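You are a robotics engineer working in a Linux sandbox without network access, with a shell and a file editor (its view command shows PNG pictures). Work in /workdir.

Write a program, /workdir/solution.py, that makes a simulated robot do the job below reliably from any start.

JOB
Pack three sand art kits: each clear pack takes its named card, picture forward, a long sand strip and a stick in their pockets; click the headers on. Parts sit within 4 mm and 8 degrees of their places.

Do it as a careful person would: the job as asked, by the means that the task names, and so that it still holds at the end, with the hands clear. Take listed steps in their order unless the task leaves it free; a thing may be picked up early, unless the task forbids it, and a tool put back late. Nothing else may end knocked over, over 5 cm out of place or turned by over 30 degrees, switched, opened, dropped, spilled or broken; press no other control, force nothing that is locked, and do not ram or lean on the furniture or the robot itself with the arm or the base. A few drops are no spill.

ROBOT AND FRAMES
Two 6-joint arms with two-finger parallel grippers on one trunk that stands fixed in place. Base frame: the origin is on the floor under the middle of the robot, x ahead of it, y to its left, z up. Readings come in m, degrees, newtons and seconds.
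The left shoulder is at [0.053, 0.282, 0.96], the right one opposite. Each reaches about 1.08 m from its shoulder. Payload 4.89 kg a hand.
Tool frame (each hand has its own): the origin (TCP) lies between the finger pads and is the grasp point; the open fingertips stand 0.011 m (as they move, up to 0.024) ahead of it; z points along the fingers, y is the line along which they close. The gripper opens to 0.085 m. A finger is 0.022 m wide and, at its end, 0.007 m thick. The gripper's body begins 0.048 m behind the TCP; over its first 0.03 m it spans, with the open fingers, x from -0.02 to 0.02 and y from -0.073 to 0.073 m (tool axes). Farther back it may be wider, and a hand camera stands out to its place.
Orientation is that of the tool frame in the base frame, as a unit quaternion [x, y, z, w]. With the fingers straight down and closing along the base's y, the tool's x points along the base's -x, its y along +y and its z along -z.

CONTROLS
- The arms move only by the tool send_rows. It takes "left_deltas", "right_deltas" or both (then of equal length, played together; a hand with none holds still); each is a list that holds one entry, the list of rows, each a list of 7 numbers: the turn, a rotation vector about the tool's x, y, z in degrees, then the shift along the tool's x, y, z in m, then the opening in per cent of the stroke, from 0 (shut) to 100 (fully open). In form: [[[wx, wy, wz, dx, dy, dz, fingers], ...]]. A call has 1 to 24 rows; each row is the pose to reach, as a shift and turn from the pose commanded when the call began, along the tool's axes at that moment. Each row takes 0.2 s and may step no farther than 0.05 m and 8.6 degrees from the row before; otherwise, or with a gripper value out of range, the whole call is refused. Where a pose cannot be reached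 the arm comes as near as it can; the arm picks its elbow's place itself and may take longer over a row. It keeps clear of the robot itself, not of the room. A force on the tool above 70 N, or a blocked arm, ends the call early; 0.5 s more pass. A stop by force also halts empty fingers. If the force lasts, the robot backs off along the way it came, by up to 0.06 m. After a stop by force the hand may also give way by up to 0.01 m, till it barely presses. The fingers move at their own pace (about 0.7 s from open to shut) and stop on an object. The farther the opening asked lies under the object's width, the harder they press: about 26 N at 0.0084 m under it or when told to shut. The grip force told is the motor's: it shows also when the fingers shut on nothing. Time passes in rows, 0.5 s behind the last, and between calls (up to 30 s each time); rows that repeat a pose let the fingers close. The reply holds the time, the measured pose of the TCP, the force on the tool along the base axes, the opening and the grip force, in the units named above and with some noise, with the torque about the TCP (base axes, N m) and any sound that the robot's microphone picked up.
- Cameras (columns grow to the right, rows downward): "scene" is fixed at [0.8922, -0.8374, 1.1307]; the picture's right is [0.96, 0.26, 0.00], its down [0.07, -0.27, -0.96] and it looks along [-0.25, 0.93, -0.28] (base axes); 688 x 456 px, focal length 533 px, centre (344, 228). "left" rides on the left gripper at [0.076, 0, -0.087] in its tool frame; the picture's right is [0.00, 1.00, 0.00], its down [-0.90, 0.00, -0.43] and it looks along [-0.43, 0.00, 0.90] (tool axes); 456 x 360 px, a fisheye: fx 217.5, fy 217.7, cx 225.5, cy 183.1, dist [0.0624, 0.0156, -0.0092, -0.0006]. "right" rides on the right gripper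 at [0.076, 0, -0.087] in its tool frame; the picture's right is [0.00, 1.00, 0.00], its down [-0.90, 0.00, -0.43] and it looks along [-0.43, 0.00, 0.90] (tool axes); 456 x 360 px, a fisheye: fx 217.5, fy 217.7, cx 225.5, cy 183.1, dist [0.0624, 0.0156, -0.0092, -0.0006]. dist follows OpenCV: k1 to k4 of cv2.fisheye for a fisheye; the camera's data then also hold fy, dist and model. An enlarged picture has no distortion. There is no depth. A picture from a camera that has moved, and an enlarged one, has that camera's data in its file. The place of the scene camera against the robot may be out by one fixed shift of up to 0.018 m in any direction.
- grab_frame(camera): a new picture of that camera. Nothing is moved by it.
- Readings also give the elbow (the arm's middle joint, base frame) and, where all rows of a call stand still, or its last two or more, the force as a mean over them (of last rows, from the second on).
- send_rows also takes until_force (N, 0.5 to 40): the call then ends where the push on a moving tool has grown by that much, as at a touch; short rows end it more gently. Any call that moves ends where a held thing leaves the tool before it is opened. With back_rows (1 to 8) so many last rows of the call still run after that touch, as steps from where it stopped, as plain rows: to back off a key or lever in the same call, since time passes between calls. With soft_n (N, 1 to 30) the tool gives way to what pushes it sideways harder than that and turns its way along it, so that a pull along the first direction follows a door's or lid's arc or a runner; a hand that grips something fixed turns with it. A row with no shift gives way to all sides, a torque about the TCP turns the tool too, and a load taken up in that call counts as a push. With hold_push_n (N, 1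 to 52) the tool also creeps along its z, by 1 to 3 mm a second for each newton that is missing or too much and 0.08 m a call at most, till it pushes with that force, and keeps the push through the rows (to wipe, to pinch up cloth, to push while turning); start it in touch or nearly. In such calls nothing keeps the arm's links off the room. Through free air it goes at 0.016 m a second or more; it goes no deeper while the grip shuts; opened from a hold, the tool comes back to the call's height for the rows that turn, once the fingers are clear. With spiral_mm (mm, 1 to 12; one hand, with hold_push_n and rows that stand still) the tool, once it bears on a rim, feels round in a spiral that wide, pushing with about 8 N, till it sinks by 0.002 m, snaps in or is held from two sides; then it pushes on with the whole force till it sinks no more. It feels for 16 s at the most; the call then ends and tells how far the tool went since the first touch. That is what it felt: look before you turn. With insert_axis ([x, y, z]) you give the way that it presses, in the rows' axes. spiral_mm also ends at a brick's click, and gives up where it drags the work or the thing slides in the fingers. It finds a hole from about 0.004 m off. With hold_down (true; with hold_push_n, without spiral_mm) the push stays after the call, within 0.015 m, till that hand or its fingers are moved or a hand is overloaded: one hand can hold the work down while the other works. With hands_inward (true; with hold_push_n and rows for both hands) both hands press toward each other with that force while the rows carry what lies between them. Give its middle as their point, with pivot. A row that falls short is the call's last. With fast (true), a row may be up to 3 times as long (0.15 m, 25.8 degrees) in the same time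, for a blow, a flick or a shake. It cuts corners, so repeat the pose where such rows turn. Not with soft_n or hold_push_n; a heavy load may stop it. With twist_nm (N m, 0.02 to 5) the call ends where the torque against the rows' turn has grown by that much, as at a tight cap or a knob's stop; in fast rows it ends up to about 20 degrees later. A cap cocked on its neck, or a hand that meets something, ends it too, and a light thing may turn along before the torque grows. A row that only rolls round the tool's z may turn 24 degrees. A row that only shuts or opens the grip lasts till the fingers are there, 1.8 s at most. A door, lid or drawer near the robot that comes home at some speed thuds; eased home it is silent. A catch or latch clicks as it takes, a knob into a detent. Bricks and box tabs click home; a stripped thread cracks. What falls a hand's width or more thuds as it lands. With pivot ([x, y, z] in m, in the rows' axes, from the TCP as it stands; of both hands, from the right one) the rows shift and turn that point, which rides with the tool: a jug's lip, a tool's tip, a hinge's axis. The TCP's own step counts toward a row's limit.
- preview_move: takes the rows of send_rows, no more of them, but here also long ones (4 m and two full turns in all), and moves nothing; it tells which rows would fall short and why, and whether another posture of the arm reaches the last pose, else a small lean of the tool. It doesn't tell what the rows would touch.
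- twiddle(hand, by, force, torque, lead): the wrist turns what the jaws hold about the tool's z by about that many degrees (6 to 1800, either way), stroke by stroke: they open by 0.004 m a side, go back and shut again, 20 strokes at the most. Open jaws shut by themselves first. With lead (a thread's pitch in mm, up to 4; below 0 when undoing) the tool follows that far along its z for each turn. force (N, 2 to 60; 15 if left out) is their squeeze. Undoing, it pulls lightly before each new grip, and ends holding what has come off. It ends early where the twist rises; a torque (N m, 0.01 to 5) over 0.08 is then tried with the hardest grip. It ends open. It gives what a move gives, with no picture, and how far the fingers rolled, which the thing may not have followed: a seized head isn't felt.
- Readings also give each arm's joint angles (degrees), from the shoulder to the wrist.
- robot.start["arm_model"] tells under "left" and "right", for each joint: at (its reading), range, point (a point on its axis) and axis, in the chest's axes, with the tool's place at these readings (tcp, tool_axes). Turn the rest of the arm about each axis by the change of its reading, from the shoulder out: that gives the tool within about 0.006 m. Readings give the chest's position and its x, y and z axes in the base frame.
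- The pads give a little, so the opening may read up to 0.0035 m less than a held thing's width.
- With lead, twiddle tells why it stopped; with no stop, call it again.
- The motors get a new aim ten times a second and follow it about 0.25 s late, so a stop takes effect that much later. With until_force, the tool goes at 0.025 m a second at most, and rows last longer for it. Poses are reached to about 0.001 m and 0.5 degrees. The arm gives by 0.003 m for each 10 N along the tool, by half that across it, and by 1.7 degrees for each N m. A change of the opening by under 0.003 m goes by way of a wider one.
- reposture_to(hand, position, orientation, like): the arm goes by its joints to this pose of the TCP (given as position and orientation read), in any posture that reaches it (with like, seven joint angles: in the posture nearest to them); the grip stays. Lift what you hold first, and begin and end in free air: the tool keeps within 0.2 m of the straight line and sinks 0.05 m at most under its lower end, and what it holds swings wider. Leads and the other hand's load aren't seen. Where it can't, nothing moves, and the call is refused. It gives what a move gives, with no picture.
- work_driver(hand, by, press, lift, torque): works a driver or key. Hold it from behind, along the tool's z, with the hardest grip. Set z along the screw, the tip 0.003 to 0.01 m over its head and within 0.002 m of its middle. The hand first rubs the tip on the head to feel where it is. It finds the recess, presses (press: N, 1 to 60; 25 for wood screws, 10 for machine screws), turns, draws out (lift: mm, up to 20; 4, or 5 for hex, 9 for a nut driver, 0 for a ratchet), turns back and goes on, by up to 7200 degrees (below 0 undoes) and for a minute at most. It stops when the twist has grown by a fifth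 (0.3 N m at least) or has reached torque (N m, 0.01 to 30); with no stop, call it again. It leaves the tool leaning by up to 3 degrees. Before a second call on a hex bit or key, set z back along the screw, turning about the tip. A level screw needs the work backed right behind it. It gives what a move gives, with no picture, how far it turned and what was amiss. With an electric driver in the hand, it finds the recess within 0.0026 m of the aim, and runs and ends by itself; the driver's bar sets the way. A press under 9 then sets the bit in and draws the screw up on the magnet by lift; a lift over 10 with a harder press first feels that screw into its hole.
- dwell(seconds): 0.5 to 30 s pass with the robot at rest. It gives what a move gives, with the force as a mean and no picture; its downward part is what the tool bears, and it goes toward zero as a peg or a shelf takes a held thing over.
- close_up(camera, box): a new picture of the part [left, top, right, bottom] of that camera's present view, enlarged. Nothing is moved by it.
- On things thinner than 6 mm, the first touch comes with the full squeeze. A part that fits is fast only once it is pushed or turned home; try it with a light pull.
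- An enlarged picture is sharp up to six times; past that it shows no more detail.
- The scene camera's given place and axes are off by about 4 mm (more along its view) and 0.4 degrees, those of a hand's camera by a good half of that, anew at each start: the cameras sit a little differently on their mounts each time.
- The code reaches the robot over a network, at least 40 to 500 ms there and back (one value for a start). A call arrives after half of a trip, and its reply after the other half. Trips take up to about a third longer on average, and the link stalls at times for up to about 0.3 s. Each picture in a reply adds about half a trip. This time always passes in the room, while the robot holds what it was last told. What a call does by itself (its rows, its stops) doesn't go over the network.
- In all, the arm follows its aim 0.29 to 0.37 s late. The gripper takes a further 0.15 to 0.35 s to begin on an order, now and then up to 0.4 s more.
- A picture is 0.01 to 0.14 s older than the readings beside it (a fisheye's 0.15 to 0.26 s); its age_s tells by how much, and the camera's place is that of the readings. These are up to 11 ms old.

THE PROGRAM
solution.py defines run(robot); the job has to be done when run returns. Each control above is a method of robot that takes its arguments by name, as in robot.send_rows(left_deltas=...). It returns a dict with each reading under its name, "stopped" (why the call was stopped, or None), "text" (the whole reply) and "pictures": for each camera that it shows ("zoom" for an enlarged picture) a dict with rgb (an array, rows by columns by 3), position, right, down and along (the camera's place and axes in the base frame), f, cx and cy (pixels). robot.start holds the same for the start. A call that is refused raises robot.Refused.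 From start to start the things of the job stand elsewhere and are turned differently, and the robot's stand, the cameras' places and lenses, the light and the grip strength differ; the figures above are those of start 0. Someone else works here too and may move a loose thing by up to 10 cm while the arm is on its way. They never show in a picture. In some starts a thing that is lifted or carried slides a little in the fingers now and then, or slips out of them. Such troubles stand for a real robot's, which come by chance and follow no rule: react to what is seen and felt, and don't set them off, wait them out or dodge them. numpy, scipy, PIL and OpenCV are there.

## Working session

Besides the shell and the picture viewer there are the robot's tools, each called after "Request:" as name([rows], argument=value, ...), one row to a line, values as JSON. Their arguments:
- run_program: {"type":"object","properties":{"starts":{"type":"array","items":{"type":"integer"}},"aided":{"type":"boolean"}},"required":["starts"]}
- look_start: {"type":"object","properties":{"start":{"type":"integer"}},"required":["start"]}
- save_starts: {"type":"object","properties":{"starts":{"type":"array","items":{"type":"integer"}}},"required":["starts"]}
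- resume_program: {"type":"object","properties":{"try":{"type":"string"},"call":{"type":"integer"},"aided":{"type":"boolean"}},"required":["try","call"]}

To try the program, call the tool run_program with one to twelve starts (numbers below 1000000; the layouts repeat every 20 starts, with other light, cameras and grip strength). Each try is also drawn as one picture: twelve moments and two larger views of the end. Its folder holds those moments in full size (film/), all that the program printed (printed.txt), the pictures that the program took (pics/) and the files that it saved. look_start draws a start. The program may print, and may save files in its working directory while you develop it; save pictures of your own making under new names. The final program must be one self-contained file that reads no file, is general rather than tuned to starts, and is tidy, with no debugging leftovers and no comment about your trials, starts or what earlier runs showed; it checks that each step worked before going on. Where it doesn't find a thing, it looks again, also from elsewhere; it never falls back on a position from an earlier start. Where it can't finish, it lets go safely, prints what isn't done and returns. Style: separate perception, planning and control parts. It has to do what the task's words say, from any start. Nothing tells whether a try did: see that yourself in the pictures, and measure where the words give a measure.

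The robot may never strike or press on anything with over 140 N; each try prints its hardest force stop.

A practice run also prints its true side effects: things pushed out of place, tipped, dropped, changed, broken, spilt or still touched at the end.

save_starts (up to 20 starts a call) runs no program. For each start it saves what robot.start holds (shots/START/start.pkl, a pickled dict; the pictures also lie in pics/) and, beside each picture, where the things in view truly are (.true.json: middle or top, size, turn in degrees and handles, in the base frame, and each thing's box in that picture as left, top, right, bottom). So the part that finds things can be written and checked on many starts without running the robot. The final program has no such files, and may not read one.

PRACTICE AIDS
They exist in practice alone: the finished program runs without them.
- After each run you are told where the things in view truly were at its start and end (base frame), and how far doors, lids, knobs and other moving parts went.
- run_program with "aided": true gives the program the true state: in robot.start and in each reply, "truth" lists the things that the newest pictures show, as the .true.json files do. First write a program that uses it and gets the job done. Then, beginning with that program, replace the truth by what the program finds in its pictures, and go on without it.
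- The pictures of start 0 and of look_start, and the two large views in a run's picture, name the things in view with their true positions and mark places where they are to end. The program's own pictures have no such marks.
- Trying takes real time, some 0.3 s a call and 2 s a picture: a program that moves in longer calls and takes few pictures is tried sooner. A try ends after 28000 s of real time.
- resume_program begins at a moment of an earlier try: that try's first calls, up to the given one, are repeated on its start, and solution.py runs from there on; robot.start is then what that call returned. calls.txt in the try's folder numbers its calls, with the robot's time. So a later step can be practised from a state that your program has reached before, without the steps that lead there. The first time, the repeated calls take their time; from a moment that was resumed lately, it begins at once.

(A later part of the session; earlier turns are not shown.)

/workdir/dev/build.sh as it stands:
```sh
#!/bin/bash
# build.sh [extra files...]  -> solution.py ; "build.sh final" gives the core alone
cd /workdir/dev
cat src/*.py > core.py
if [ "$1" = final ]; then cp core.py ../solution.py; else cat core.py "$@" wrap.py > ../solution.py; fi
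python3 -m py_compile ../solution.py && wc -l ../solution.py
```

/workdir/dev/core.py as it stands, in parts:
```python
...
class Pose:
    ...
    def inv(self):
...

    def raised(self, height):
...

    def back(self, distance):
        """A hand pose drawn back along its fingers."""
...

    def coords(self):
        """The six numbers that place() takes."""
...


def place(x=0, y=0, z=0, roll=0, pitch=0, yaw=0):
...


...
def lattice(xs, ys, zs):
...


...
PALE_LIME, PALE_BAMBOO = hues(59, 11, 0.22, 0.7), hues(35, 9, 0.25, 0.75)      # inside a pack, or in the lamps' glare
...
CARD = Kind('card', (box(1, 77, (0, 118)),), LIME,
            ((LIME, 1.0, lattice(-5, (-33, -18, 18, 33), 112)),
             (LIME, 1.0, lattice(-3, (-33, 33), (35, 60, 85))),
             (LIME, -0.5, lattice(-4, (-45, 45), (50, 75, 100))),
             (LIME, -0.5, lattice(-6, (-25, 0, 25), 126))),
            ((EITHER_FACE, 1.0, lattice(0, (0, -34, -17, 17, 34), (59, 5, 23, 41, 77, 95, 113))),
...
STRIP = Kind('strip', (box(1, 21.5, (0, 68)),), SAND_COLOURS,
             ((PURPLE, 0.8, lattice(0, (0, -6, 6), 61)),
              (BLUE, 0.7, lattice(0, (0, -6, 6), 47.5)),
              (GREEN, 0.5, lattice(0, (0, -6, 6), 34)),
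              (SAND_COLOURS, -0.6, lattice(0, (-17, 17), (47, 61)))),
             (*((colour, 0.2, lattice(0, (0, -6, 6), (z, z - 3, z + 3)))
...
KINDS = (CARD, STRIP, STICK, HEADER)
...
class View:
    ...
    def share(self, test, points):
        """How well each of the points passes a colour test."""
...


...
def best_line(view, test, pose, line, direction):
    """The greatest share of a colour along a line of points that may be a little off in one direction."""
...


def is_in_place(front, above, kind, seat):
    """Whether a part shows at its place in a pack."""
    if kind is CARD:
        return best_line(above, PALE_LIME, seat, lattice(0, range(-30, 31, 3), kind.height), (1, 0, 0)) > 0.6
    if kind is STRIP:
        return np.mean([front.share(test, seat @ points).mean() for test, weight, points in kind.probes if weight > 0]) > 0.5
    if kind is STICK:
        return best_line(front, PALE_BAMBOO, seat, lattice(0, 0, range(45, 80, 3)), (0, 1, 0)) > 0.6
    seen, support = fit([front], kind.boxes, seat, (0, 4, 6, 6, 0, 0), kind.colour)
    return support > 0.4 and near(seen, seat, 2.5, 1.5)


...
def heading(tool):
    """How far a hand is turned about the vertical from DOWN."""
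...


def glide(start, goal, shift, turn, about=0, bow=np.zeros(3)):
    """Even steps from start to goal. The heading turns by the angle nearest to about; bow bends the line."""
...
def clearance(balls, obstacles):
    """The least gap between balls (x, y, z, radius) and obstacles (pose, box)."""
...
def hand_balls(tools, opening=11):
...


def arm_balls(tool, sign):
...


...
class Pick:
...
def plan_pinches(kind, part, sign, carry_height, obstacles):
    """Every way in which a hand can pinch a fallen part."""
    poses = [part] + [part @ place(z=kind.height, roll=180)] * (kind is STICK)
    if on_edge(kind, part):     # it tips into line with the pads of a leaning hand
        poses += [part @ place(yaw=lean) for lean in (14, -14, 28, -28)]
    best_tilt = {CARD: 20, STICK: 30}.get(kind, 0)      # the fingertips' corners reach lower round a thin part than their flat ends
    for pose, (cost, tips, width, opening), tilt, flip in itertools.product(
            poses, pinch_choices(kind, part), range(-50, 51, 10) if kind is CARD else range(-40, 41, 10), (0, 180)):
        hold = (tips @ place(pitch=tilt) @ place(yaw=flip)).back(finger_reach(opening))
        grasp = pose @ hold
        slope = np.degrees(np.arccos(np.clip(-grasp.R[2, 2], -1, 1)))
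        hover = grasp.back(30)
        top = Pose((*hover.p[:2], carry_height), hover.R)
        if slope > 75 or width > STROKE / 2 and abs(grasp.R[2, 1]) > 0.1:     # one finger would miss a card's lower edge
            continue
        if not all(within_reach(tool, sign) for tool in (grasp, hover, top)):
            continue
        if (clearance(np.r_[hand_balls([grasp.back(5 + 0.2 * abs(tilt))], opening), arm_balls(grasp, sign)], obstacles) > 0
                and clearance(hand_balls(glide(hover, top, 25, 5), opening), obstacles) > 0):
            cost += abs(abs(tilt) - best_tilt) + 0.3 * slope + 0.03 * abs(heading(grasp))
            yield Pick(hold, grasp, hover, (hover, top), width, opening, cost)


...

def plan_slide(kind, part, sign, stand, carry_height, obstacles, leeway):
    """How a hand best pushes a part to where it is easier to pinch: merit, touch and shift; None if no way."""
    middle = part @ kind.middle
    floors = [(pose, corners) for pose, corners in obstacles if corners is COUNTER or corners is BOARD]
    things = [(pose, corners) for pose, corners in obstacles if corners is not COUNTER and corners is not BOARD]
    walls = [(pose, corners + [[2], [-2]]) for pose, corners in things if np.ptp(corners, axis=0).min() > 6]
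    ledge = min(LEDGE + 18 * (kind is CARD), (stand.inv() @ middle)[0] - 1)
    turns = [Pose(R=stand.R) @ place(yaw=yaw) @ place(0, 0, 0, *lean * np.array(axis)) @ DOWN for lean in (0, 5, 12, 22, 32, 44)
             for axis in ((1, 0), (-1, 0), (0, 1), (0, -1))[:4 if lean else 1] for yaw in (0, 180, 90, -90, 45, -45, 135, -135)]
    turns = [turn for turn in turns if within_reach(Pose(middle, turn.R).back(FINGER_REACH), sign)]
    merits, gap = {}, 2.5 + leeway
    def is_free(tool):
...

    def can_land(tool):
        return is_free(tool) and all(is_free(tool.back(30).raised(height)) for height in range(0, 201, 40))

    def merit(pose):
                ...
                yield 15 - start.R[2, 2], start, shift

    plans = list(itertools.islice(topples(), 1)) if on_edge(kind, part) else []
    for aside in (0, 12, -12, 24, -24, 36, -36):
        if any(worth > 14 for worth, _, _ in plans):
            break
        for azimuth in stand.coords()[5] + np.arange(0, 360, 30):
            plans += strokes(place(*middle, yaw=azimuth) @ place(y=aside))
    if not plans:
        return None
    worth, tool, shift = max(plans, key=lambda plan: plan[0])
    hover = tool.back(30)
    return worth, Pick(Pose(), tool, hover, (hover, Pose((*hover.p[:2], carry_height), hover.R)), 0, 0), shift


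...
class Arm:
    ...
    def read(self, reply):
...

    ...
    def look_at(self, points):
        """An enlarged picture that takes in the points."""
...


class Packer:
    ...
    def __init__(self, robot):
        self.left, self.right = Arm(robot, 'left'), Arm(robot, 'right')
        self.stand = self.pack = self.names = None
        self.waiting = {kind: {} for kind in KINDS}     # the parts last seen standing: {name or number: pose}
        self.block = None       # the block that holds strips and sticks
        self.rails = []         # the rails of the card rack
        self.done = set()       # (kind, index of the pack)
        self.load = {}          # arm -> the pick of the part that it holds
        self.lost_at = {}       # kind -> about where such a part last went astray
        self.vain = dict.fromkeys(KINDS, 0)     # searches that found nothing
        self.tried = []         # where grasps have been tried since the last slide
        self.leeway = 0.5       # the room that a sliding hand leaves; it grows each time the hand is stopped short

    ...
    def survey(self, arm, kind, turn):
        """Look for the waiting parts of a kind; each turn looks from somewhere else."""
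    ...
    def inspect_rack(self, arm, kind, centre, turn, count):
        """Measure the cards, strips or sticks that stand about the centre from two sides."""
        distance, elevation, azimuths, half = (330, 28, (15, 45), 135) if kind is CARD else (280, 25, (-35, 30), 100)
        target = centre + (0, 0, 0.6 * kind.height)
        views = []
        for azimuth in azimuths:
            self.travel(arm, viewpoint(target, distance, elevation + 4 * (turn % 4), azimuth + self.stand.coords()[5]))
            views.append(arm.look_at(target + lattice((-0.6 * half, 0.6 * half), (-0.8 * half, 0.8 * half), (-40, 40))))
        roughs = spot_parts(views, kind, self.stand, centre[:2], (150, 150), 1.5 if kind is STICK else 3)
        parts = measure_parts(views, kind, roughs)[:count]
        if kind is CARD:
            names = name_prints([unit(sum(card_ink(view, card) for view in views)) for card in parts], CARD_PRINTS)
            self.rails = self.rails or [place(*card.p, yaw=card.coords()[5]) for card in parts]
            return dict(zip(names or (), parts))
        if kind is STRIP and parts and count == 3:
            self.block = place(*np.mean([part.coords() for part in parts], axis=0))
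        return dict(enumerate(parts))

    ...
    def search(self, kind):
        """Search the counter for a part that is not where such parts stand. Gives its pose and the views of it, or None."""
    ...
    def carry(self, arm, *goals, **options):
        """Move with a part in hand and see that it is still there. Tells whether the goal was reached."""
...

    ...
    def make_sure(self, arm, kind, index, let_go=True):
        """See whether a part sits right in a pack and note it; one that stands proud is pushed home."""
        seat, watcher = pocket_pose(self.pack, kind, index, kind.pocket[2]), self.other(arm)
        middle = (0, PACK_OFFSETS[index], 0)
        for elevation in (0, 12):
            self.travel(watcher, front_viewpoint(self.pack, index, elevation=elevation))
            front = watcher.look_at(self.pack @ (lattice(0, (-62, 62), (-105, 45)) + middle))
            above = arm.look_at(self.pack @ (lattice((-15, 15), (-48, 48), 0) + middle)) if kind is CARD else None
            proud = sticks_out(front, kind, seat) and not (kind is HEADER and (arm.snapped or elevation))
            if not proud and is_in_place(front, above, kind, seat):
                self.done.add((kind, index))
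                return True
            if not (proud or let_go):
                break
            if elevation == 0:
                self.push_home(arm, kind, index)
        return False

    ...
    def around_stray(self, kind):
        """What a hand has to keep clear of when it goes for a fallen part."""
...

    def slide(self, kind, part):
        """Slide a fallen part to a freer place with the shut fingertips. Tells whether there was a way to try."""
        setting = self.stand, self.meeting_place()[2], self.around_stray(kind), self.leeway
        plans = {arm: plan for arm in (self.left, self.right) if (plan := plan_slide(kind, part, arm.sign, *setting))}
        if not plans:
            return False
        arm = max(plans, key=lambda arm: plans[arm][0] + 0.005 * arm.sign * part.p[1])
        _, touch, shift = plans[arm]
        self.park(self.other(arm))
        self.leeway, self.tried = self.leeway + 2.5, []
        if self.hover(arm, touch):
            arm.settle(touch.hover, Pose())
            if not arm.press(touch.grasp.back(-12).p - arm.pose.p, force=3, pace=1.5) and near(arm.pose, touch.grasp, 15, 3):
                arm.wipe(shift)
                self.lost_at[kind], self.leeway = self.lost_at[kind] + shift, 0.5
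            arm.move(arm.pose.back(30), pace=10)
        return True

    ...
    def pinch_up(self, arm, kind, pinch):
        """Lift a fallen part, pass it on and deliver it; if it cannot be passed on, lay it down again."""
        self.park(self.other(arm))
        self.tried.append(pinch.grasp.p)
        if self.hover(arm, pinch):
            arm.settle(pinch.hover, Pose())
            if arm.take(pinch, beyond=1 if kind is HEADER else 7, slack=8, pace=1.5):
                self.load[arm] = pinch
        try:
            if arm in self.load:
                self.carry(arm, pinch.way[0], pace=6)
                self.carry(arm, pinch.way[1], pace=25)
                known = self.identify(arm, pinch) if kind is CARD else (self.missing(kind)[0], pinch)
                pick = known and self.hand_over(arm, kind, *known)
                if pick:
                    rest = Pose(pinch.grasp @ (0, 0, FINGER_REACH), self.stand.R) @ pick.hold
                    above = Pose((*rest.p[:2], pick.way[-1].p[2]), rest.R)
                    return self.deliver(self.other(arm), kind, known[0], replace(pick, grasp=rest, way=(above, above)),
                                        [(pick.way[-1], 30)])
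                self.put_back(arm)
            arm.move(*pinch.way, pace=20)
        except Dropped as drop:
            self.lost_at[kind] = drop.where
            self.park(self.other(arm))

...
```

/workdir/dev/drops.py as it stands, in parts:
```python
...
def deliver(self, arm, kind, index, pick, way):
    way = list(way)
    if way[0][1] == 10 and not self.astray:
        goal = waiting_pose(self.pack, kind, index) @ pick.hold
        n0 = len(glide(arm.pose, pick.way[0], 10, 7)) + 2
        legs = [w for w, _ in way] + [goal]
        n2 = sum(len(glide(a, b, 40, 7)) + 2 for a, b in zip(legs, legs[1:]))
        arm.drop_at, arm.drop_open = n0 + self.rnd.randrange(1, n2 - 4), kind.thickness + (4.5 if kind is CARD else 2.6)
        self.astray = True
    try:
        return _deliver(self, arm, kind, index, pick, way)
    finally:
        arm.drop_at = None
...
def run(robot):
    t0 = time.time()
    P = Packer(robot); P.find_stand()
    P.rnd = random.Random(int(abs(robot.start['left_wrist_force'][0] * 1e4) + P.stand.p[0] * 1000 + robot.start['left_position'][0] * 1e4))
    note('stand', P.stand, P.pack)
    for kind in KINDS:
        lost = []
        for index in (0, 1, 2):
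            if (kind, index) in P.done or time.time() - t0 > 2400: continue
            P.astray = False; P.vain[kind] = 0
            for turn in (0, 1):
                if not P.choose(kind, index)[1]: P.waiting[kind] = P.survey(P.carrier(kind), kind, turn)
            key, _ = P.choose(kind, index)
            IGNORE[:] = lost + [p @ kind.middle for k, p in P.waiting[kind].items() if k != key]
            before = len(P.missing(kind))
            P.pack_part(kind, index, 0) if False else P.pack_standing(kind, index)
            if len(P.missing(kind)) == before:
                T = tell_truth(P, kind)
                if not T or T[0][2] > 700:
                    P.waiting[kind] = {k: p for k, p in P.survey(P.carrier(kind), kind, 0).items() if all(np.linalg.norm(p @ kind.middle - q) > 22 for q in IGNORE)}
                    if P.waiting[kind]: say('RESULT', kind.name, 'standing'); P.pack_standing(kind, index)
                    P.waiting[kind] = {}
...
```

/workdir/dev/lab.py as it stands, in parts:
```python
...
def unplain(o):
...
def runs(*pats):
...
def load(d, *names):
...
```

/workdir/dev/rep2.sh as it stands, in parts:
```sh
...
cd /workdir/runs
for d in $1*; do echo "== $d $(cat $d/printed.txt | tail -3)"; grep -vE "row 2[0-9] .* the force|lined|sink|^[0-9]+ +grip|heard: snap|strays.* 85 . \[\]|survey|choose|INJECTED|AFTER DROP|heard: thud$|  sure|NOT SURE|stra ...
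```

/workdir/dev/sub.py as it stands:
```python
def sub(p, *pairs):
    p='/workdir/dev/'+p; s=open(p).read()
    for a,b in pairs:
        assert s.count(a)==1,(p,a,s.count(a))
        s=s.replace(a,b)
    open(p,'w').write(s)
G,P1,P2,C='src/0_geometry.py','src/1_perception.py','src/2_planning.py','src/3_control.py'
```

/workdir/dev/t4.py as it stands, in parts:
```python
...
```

View /workdir/dev/m.png

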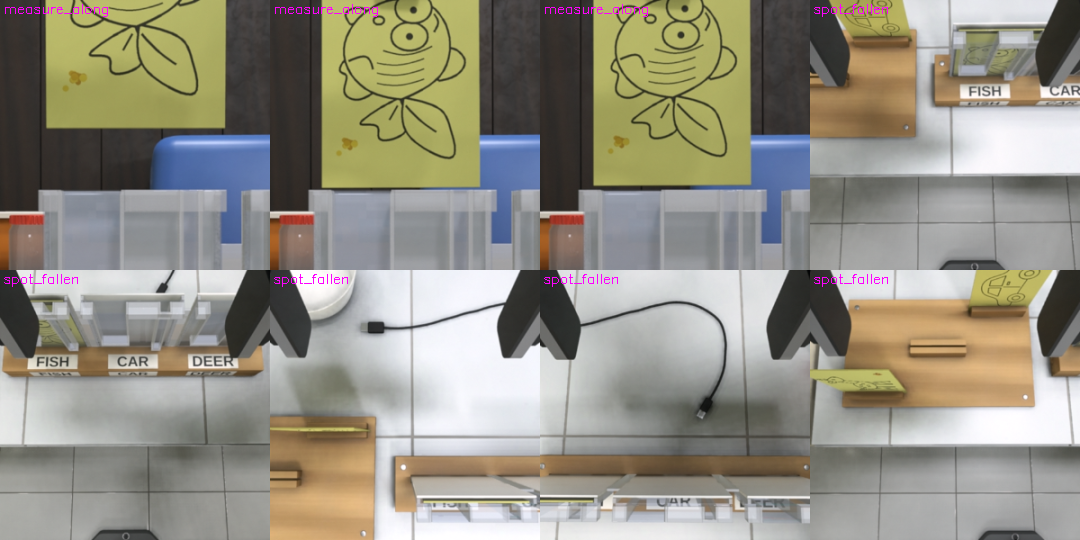

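```bash
cd /workdir/runs; for d in 049*; do python3 - $d <<'E'
import sys,re
L=[re.sub(' +',' ',l).replace('[ ','[') for l in open(sys.argv[1]+'/said.txt').read().split('\n')]
for i,l in enumerate(L):
    m=re.search(r'take (\w+) True off \[(.*?)\] ([\d.]+) \[(.*?)\]',l)
    if m and float(m[3])>50:
        plan=[p for p in L[i-3:i] if 'PINCH PLAN' in p]
        w=plan[0].split()[5] if plan else '?'
        nxt=L[i+1]; n=re.search(r'\] ([\d.]+) .*row (\d+)',nxt)
        print(sys.argv[1][-3:],'w',w,'read',m[3],'z',m[2].split()[2],'Fz',m[4].split()[2],'->',('LEFT',n[1],'row',n[2],'dt',int(nxt.split()[0])-int(l.split()[0])) if n else nxt[:40])
E
done; cd ../dev; sed -n '/^def best_line/,/^def is_in_place/p' src/1_perception.py; grep -n "PALE_LIME =\|^LIME =" src/*.py
```

```text
700 w 77.0 read 76.2 z -6.5 Fz 10.7 -> 226 IDENTIFY 0
700 w 77.0 read 76.0 z -8. Fz 10.4 -> 558 IDENTIFY 1
700 w 77.0 read 76.7 z 8.4 Fz 0. -> 798 IDENTIFY 2
702 w 77.0 read 76.7 z 6.8 Fz 0.6 -> 157 IDENTIFY 0
702 w 77.0 read 76.6 z -7.8 Fz 12.7 -> 376 short left [649.5 243.7 795.4 178.4 
702 w 77.0 read 76.9 z 6.5 Fz -0.7 -> 802 IDENTIFY 2
703 w 77.0 read 76.9 z 6.4 Fz -0.1 -> 183 IDENTIFY 0
703 w 77.0 read 76.8 z 6.7 Fz 0.5 -> 1272 IDENTIFY 1
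703 w 77.0 read 76.6 z -7.7 Fz 10.8 -> 1838 IDENTIFY 2
704 w 77.0 read 76.9 z 9. Fz 0.7 -> 170 IDENTIFY 0
704 w 77.0 read 76.9 z 4.6 Fz -0.2 -> 394 IDENTIFY 1
704 w 77.0 read 76.7 z 6.2 Fz 0.8 -> 588 IDENTIFY 2
707 w 77.0 read 76.6 z -2.4 Fz 11.6 -> ('LEFT', '85.4', 'row', '7', 'dt', 2)
707 w 77.0 read 76.6 z -2.6 Fz 12.1 -> ('LEFT', '72.9', 'row', '3', 'dt', 3)
707 w 77.0 read 76.8 z -2.2 Fz 12.4 -> ('LEFT', '71.9', 'row', '7', 'dt', 2)
707 w 77.0 read 77.0 z -2.4 Fz 11.9 -> ('LEFT', '85.1', 'row', '3', 'dt', 3)
710 w 77.0 read 76.6 z 6.8 Fz 0. -> 1154 IDENTIFY None
710 w 77.0 read 76.9 z 6.1 Fz -0.4 -> 1244 IDENTIFY 1
710 w 77.0 read 77.0 z 5.8 Fz 0.5 -> 1431 IDENTIFY 2
713 w 77.0 read 75.8 z -5.2 Fz 13. -> ('LEFT', '85.3', 'row', '5', 'dt', 2)
713 w 77.0 read 76.4 z -4.6 Fz 13.1 -> 408 short left [830.7 321.9 797.7 179. 1
713 w 77.0 read 76.7 z -2.5 Fz 13.1 -> ('LEFT', '73.1', 'row', '7', 'dt', 2)
713 w 77.0 read 76.6 z 1.6 Fz 11.3 -> 750 IDENTIFY None
713 w 77.0 read 76.4 z 1. Fz 14.2 -> 917 short left [882.1 118. 798.3 180. 20
713 w 77.0 read 76.7 z 0.8 Fz 8.4 -> 1070 IDENTIFY 1
713 w 77.0 read 76.8 z -4.5 Fz 12.3 -> 1275 IDENTIFY 2
716 w 77.0 read 76.7 z 7. Fz 1.1 -> 159 IDENTIFY 0
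716 w 77.0 read 77.0 z 6.2 Fz -0.2 -> 342 IDENTIFY 1
716 w 77.0 read 77.5 z -3. Fz 12.7 -> 527 short left [856.2 247.1 808.2 -178.3
717 w 77.0 read 76.9 z -2.4 Fz 10.7 -> ('LEFT', '71.6', 'row', '7', 'dt', 2)
717 w 77.0 read 76.8 z 1. Fz 13.6 -> ('LEFT', '72.3', 'row', '8', 'dt', 2)
717 w 77.0 read 76.7 z -3.1 Fz 13.1 -> ('LEFT', '71.4', 'row', '7', 'dt', 2)
717 w 77.0 read 77.1 z -0.9 Fz 12.1 -> ('LEFT', '73.0', 'row', '7', 'dt', 2)
717 w 74.8 read 74.0 z -6.3 Fz 11.8 -> ('LEFT', '85.0', 'row', '4', 'dt', 1)
717 w 74.9 read 74.0 z -6.7 Fz 13.5 -> 858 short left [712.8 335.6 800.4 -174.9
717 w 77.0 read 76.4 z -6.4 Fz 13.2 -> ('LEFT', '71.9', 'row', '6', 'dt', 2)
717 w 77.0 read 77.0 z -5.9 Fz 13.4 -> 1111 IDENTIFY 2
718 w 77.0 read 76.9 z 6.5 Fz -0.3 -> 226 IDENTIFY 0
718 w 77.0 read 76.8 z -4.8 Fz 12. -> 437 IDENTIFY 1
718 w 77.0 read 77.1 z 5.9 Fz 3. -> 687 IDENTIFY 2
def best_line(view, test, pose, line, direction):
    """The greatest share of a colour along a line of points that may be a little off in one direction."""
    shifts = np.arange(-3.5, 3.6, 0.25)[:, None, None] * direction
    return view.share(test, pose @ (line + shifts)).mean(1).max()


def is_in_place(front, above, kind, seat):
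src/0_geometry.py:131:LIME = hues(59, 9, 0.38, 0.62)
```

```bash
cd /workdir/runs; grep "survey header" 049_start707/said.txt | sed -E 's/\.0//g' | cut -c1-110 | tail -8; for s in 700 707 713 716; do grep "survey strip" 049_start$s/said.txt | sed -E 's/\.0//g' | cut -c1-110 | head -3; done; cd ../dev; sed -n '/^def spot_parts/,/^def measure_parts/p' src/1_perception.py; grep -n "PALE_LIME" src/*.py; sed -n '/^def in_sight/,/^$/p' src/1_perception.py
```

```text
1890 survey header 0 {0: [910, -305, 30], 1: [715, -38, 24], 2: [804, -428, 25]}
2198 survey header 0 {0: [910, -305, 30], 1: [715, -38, 24], 2: [804, -428, 25]}
2395 survey header 0 {0: [910, -305, 30], 1: [715, -39, 24], 2: [804, -428, 25]}
2529 survey header 0 {0: [910, -305, 30], 1: [715, -39, 24], 2: [804, -428, 25]}
2593 survey header 0 {0: [910, -305, 30], 1: [715, -38, 24], 2: [804, -428, 25]}
2663 survey header 0 {0: [910, -305, 30], 1: [715, -39, 24], 2: [803, -428, 25]}
2726 survey header 0 {0: [911, -305, 30], 1: [716, -39, 24], 2: [804, -428, 25]}
2793 survey header 0 {0: [910, -305, 30], 1: [715, -39, 24], 2: [803, -428, 25]}
873 survey strip 0 {0: [762, -96, -1], 1: [822, -96, -1], 2: [701, -95, 0]}
921 survey strip 0 {0: [762, -96, -0], 1: [822, -96, -0]}
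1097 survey strip 0 {0: [822, -96, -1], 1: [762, -96, -0]}
1070 survey strip 0 {0: [872, -145, 0], 1: [812, -145, 0], 2: [752, -145, 1]}
1118 survey strip 0 {0: [872, -145, 0], 1: [812, -145, 1]}
1389 survey strip 0 {0: [872, -145, 0], 1: [812, -146, 1]}
1348 survey strip 0 {0: [762, -296, -0], 1: [702, -296, -0], 2: [822, -296, 0]}
1394 survey strip 0 {0: [822, -296, -0], 1: [762, -296, 0]}
1596 survey strip 0 {0: [822, -296, -0], 1: [762, -296, 0]}
617 survey strip 0 {0: [862, -194, 0], 1: [922, -194, 1], 2: [802, -194, 0]}
654 survey strip 0 {0: [862, -194, 0], 1: [923, -194, 0], 2: [801, -194, 1]}
712 survey strip 0 {0: [923, -194, 0], 1: [862, -195, 1]}
def spot_parts(views, kind, stand, centre=(780, 0), reach=(340, 700), spacing=4):
    """Rough poses of the parts of a kind that wait on the counter about the centre."""
    xs, ys = (np.arange(c - r, c + r, spacing) for c, r in zip(centre, reach))
    yaw = stand.coords()[5]
    yaws = {HEADER: range(-90, 90, 10), CARD: (yaw - 15, yaw, yaw + 15)}.get(kind, (yaw,))
    return scan(views, kind.probes, lattice(xs, ys, stand.p[2] - STAND_HEIGHT + kind.foot), yaws)


def measure_parts(views, kind, roughs):
src/0_geometry.py:138:PALE_LIME, PALE_BAMBOO = hues(59, 11, 0.22, 0.7), hues(35, 9, 0.25, 0.75)      # inside a pack, or in the lamps' glare
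src/0_geometry.py:139:EITHER_FACE = either(PALE_LIME, cream)
src/1_perception.py:418:        return best_line(above, PALE_LIME, seat, lattice(0, range(-30, 31, 3), kind.height), (1, 0, 0)) > 0.6
def in_sight(view, points, blockers):
    """For each point whether none of the blockers (pose, box) hides it."""
    hidden = [pierces(pose.inv() @ view.camera.p, pose.inv() @ points, corners, 1) for pose, corners in blockers]
    return ~np.any(hidden, axis=0)
```

```bash
cd /workdir/dev; python3 - <<'E'
exec(open('sub.py').read())
sub(C,
('''        if kind is STRIP and parts and count == 3:
            self.block = place(*np.mean([part.coords() for part in parts], axis=0))
''','''        if kind is STRIP and parts:
            self.block = self.block or place(*np.mean([part.coords() for part in parts], axis=0))
'''),
('''            above = arm.look_at(self.pack @ (lattice((-15, 15), (-48, 48), 0) + middle)) if kind is CARD else None
''','''            from_above = kind is CARD and not (let_go and elevation)
            above = arm.look_at(self.pack @ (lattice((-15, 15), (-48, 48), 0) + middle)) if from_above else None
'''),
('''                self.carry(arm, pinch.way[0], pace=6)
''','''                self.carry(arm, lift_off(pinch, self.around_stray(kind)), pace=6)
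'''),
('''        self.leeway = 0.5       # the room''','''        self.slid = []          # where slides have begun
        self.leeway = 0.5       # the room'''),
('''self.around_stray(kind), self.leeway
''','''self.around_stray(kind), self.leeway, self.slid[-4:]
'''),
('''        self.leeway, self.tried = self.leeway + 2.5, []
''','''        self.leeway, self.tried = self.leeway + 2.5, []
        self.slid.append(touch.grasp.p)
'''),
('''        if not plans:
            return False
''','''        if not plans:
            self.leeway, self.slid = 0.5, []
            return False
'''))
sub(P1,
('''    """Whether a part shows at its place in a pack."""
    if kind is CARD:
        return best_line(above, PALE_LIME, seat, lattice(0, range(-30, 31, 3), kind.height), (1, 0, 0)) > 0.6
''','''    """Whether a part shows at its place in a pack. A view from above tells a card in it from one that leans on it."""
    if above:
        return best_line(above, PALE_LIME, seat, lattice(0, range(-30, 31, 3), kind.height), (1, 0, 0)) > 0.6
    if kind is CARD:
        return front.share(PALE_LIME, seat @ lattice(0, range(-18, 1, 3), range(35, 100, 4))).mean() > 0.5
'''))
sub(P2,
('''        if (clearance(np.r_[hand_balls([grasp.back(5 + 0.2 * abs(tilt))], opening), arm_balls(grasp, sign)], obstacles) > 0
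                and clearance(hand_balls(glide(hover, top, 25, 5), opening), obstacles) > 0):
            cost += abs(abs(tilt) - best_tilt) + 0.3 * slope + 0.03 * abs(heading(grasp))
            yield Pick(hold, grasp, hover, (hover, top), width, opening, cost)
''','''        balls = np.r_[hand_balls([grasp.back(5 + 0.2 * abs(tilt))], opening), arm_balls(grasp, sign)]
        if clearance(balls, obstacles) > 0 and clearance(hand_balls(glide(hover, top, 25, 5), opening), obstacles) > 0:
            cramped = max(6 - clearance(balls[(grasp.inv() @ balls[:, :3])[:, 2] < -25], obstacles), 0)
            cost += abs(abs(tilt) - best_tilt) + 0.3 * slope + 0.03 * abs(heading(grasp)) + 4 * cramped
            yield Pick(hold, grasp, hover, (hover, top), width, opening, cost)


def lift_off(pinch, obstacles):
    """Where a pinched part is taken first: straight up if the hand has room, lest it catch on what lies beside it."""
    above = pinch.grasp.raised(30)
    return above if above.R[2, 2] < -0.8 and clearance(hand_balls([above], pinch.opening), obstacles) > 4 else pinch.hover
'''),
('''def plan_slide(kind, part, sign, stand, carry_height, obstacles, leeway):
    """How a hand best pushes a part to where it is easier to pinch: merit, touch and shift; None if no way."""
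''','''def plan_slide(kind, part, sign, stand, carry_height, obstacles, leeway, spent):
    """How a hand best pushes a part to where it is easier to pinch: merit, touch and shift; None if no way.

    The hand leaves that much leeway to other things, and does not begin at one of the spent places.
    """
'''),
('''        return is_free(tool) and all(is_free(tool.back(30).raised(height)) for height in range(0, 201, 40))
''','''        return (all(np.linalg.norm((tool.p - point)[:2]) > 5 for point in spent)
                and is_free(tool) and all(is_free(tool.back(30).raised(height)) for height in range(0, 201, 40)))
'''))
E
cat > t3.py <<'E'
from lab import *
pos=[];neg=[]
pts=lattice(0, range(-18, 1, 3), range(35, 100, 4))
for d in runs('047','049'):
    raw=pickle.load(open(d+'/log.pkl','rb')); last=None
    for n,a,o in raw:
        if n=='is_in_place' and a[2]['name']=='card':
            f,_,k,seat=unplain((a[0],None,a[2],a[3])); (pos if o else neg).append(round(float(f.share(PALE_LIME,seat@pts).mean()),2))
    del raw
print(sorted(pos)[:10],len(pos),neg)
E
python3 t3.py; python3 t4.py | head -4; cat exp5.py | head -40
```

```text
[0.0, 0.0, 0.17, 0.17, 0.21, 0.61, 0.8, 0.83, 0.89, 0.9] 60 [0.99, 1.0]
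def run(robot):
    P = Packer(robot); P.find_stand()
    arm = P.left; P.park(P.right)
    for yaw, opening, hs in ((0, 0, (5, 15, 30, 45, 60, 75, 90)), (-90, 0, (3, 7, 11, 15, 19, 23, 27, 32, 38, 44, 52, 60, 70, 80, 90, 100)), (-90, 35, (4, 11, 19, 27, 38, 52, 70, 90)), (-90, 85, (4, 11, 19, 27, 38, 52, 70))):
        arm.opening = opening; out = []; back = 30 + opening / 2
        P.travel(arm, P.stand @ place(-115 - back, 60, 30, yaw=yaw) @ DOWN)
        for h in hs:
            start = P.stand @ place(-115 - back, 60, -27 - h + finger_reach(opening), yaw=yaw) @ DOWN
            arm.move(Pose((*start.p[:2], arm.pose.p[2]), start.R), start); arm.settle(start, Pose())
            free = arm.press(P.stand.R @ (30, 0, 0), 4, 1.5)
            q = P.stand.inv() @ arm.pose.p
            out.append(f'{h}:' + ('free' if free else f'{-115 - q[0] - opening / 2:.1f}'))
            back = -115 - q[0] + 16
        print(yaw, opening, *out)
        arm.move(Pose(arm.pose.p - (15, 0, 0), arm.pose.R)); arm.move(arm.pose.raised(130))
    P.park(arm)Traceback (most recent call last):
  File "/workdir/dev/t4.py", line 8, in <module>
    s=plan_slide(STRIP,part,sign,pk.stand,pk.meeting_place()[2],pk.obstacles(),0.5)
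TypeError: plan_slide() missing 1 required positional argument: 'spent'
```

```bash
cd /workdir/dev; python3 - <<'E'
exec(open('sub.py').read())
sub(C,
('''            from_above = kind is CARD and not (let_go and elevation)
            above = arm.look_at(self.pack @ (lattice((-15, 15), (-48, 48), 0) + middle)) if from_above else None
''','''            seen = is_in_place(front, kind, seat)
            if kind is CARD:    # from the front, one that slipped and leans on the pack looks the same
                above = arm.look_at(self.pack @ (lattice((-15, 15), (-48, 48), 0) + middle))
                seen = card_shows_in_mouth(above, seat) or (seen and let_go)
'''),
('''            if not proud and is_in_place(front, above, kind, seat):
''','''            if seen and not proud:
'''))
sub(P1,
('''def is_in_place(front, above, kind, seat):
    """Whether a part shows at its place in a pack. A view from above tells a card in it from one that leans on it."""
    if above:
        return best_line(above, PALE_LIME, seat, lattice(0, range(-30, 31, 3), kind.height), (1, 0, 0)) > 0.6
''','''def card_shows_in_mouth(above, seat):
    return best_line(above, PALE_LIME, seat, lattice(0, range(-30, 31, 3), CARD.height), (1, 0, 0)) > 0.6


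def is_in_place(front, kind, seat):
    """Whether a part shows at its place in a pack."""
'''))
s=open('drops.py').read()
s=s.replace("> 2400","> 1250").replace("for index in (0, 1, 2):\n            if (kind, index) in P.done","for index in (0, 1, 2):\n            if kind is CARD and index != 1: P.done.add((kind, index))\n            if (kind, index) in P.done")
s=s.replace("n0 + self.rnd.randrange(1, n2 - 4)","n0 + (self.rnd.randrange(1, 4) if kind is CARD else self.rnd.randrange(4, n2 - 4))")
s=s.replace("    for kind in KINDS:\n        lost = []","    P.waiting[CARD] = P.survey(P.left, CARD, 0)\n    for kind in KINDS:\n        lost = []")
open('drops2.py','w').write(s)
E
sed -i 's/pk.obstacles(),0.5)/pk.obstacles(),0.5,[])/' t4.py tp.py; python3 t4.py | head -4; grep -h -B3 "AFTER DROP card 1" ../runs/049_start{707,713,717}/said.txt | grep INJ; ./build.sh spy.py drops2.py; python3 -m pyflakes core.py 2>&1 | head
```

```text
659 -32 -50 90   | 16.0 [-30.   0.] lean 5 head 0 | 16.0 [-30.   0.] lean 5 head 0 0.4
659 -39 -54 87   | 16.0 [-30.   2.] lean 5 head 0 | 16.0 [-30.   2.] lean 5 head 0 0.4
659 -45 100 95 (1, 11, array([ 0.47,  0.04, -0.88]))  | 16.0 [-30.  -3.] lean 0 head 0 | 16.0 [-30.  -3.] lean 0 head 0 0.5
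659 -52 -140 80 (-1, 11, array([ 0.24, -0.04, -0.97]))  | 16.0 [-30.   5.] lean 0 head 0 | 16.0 [-30.   5.] lean 0 head 0 0.5
2040 ../solution.py
python3.13: No module named pyflakes
```

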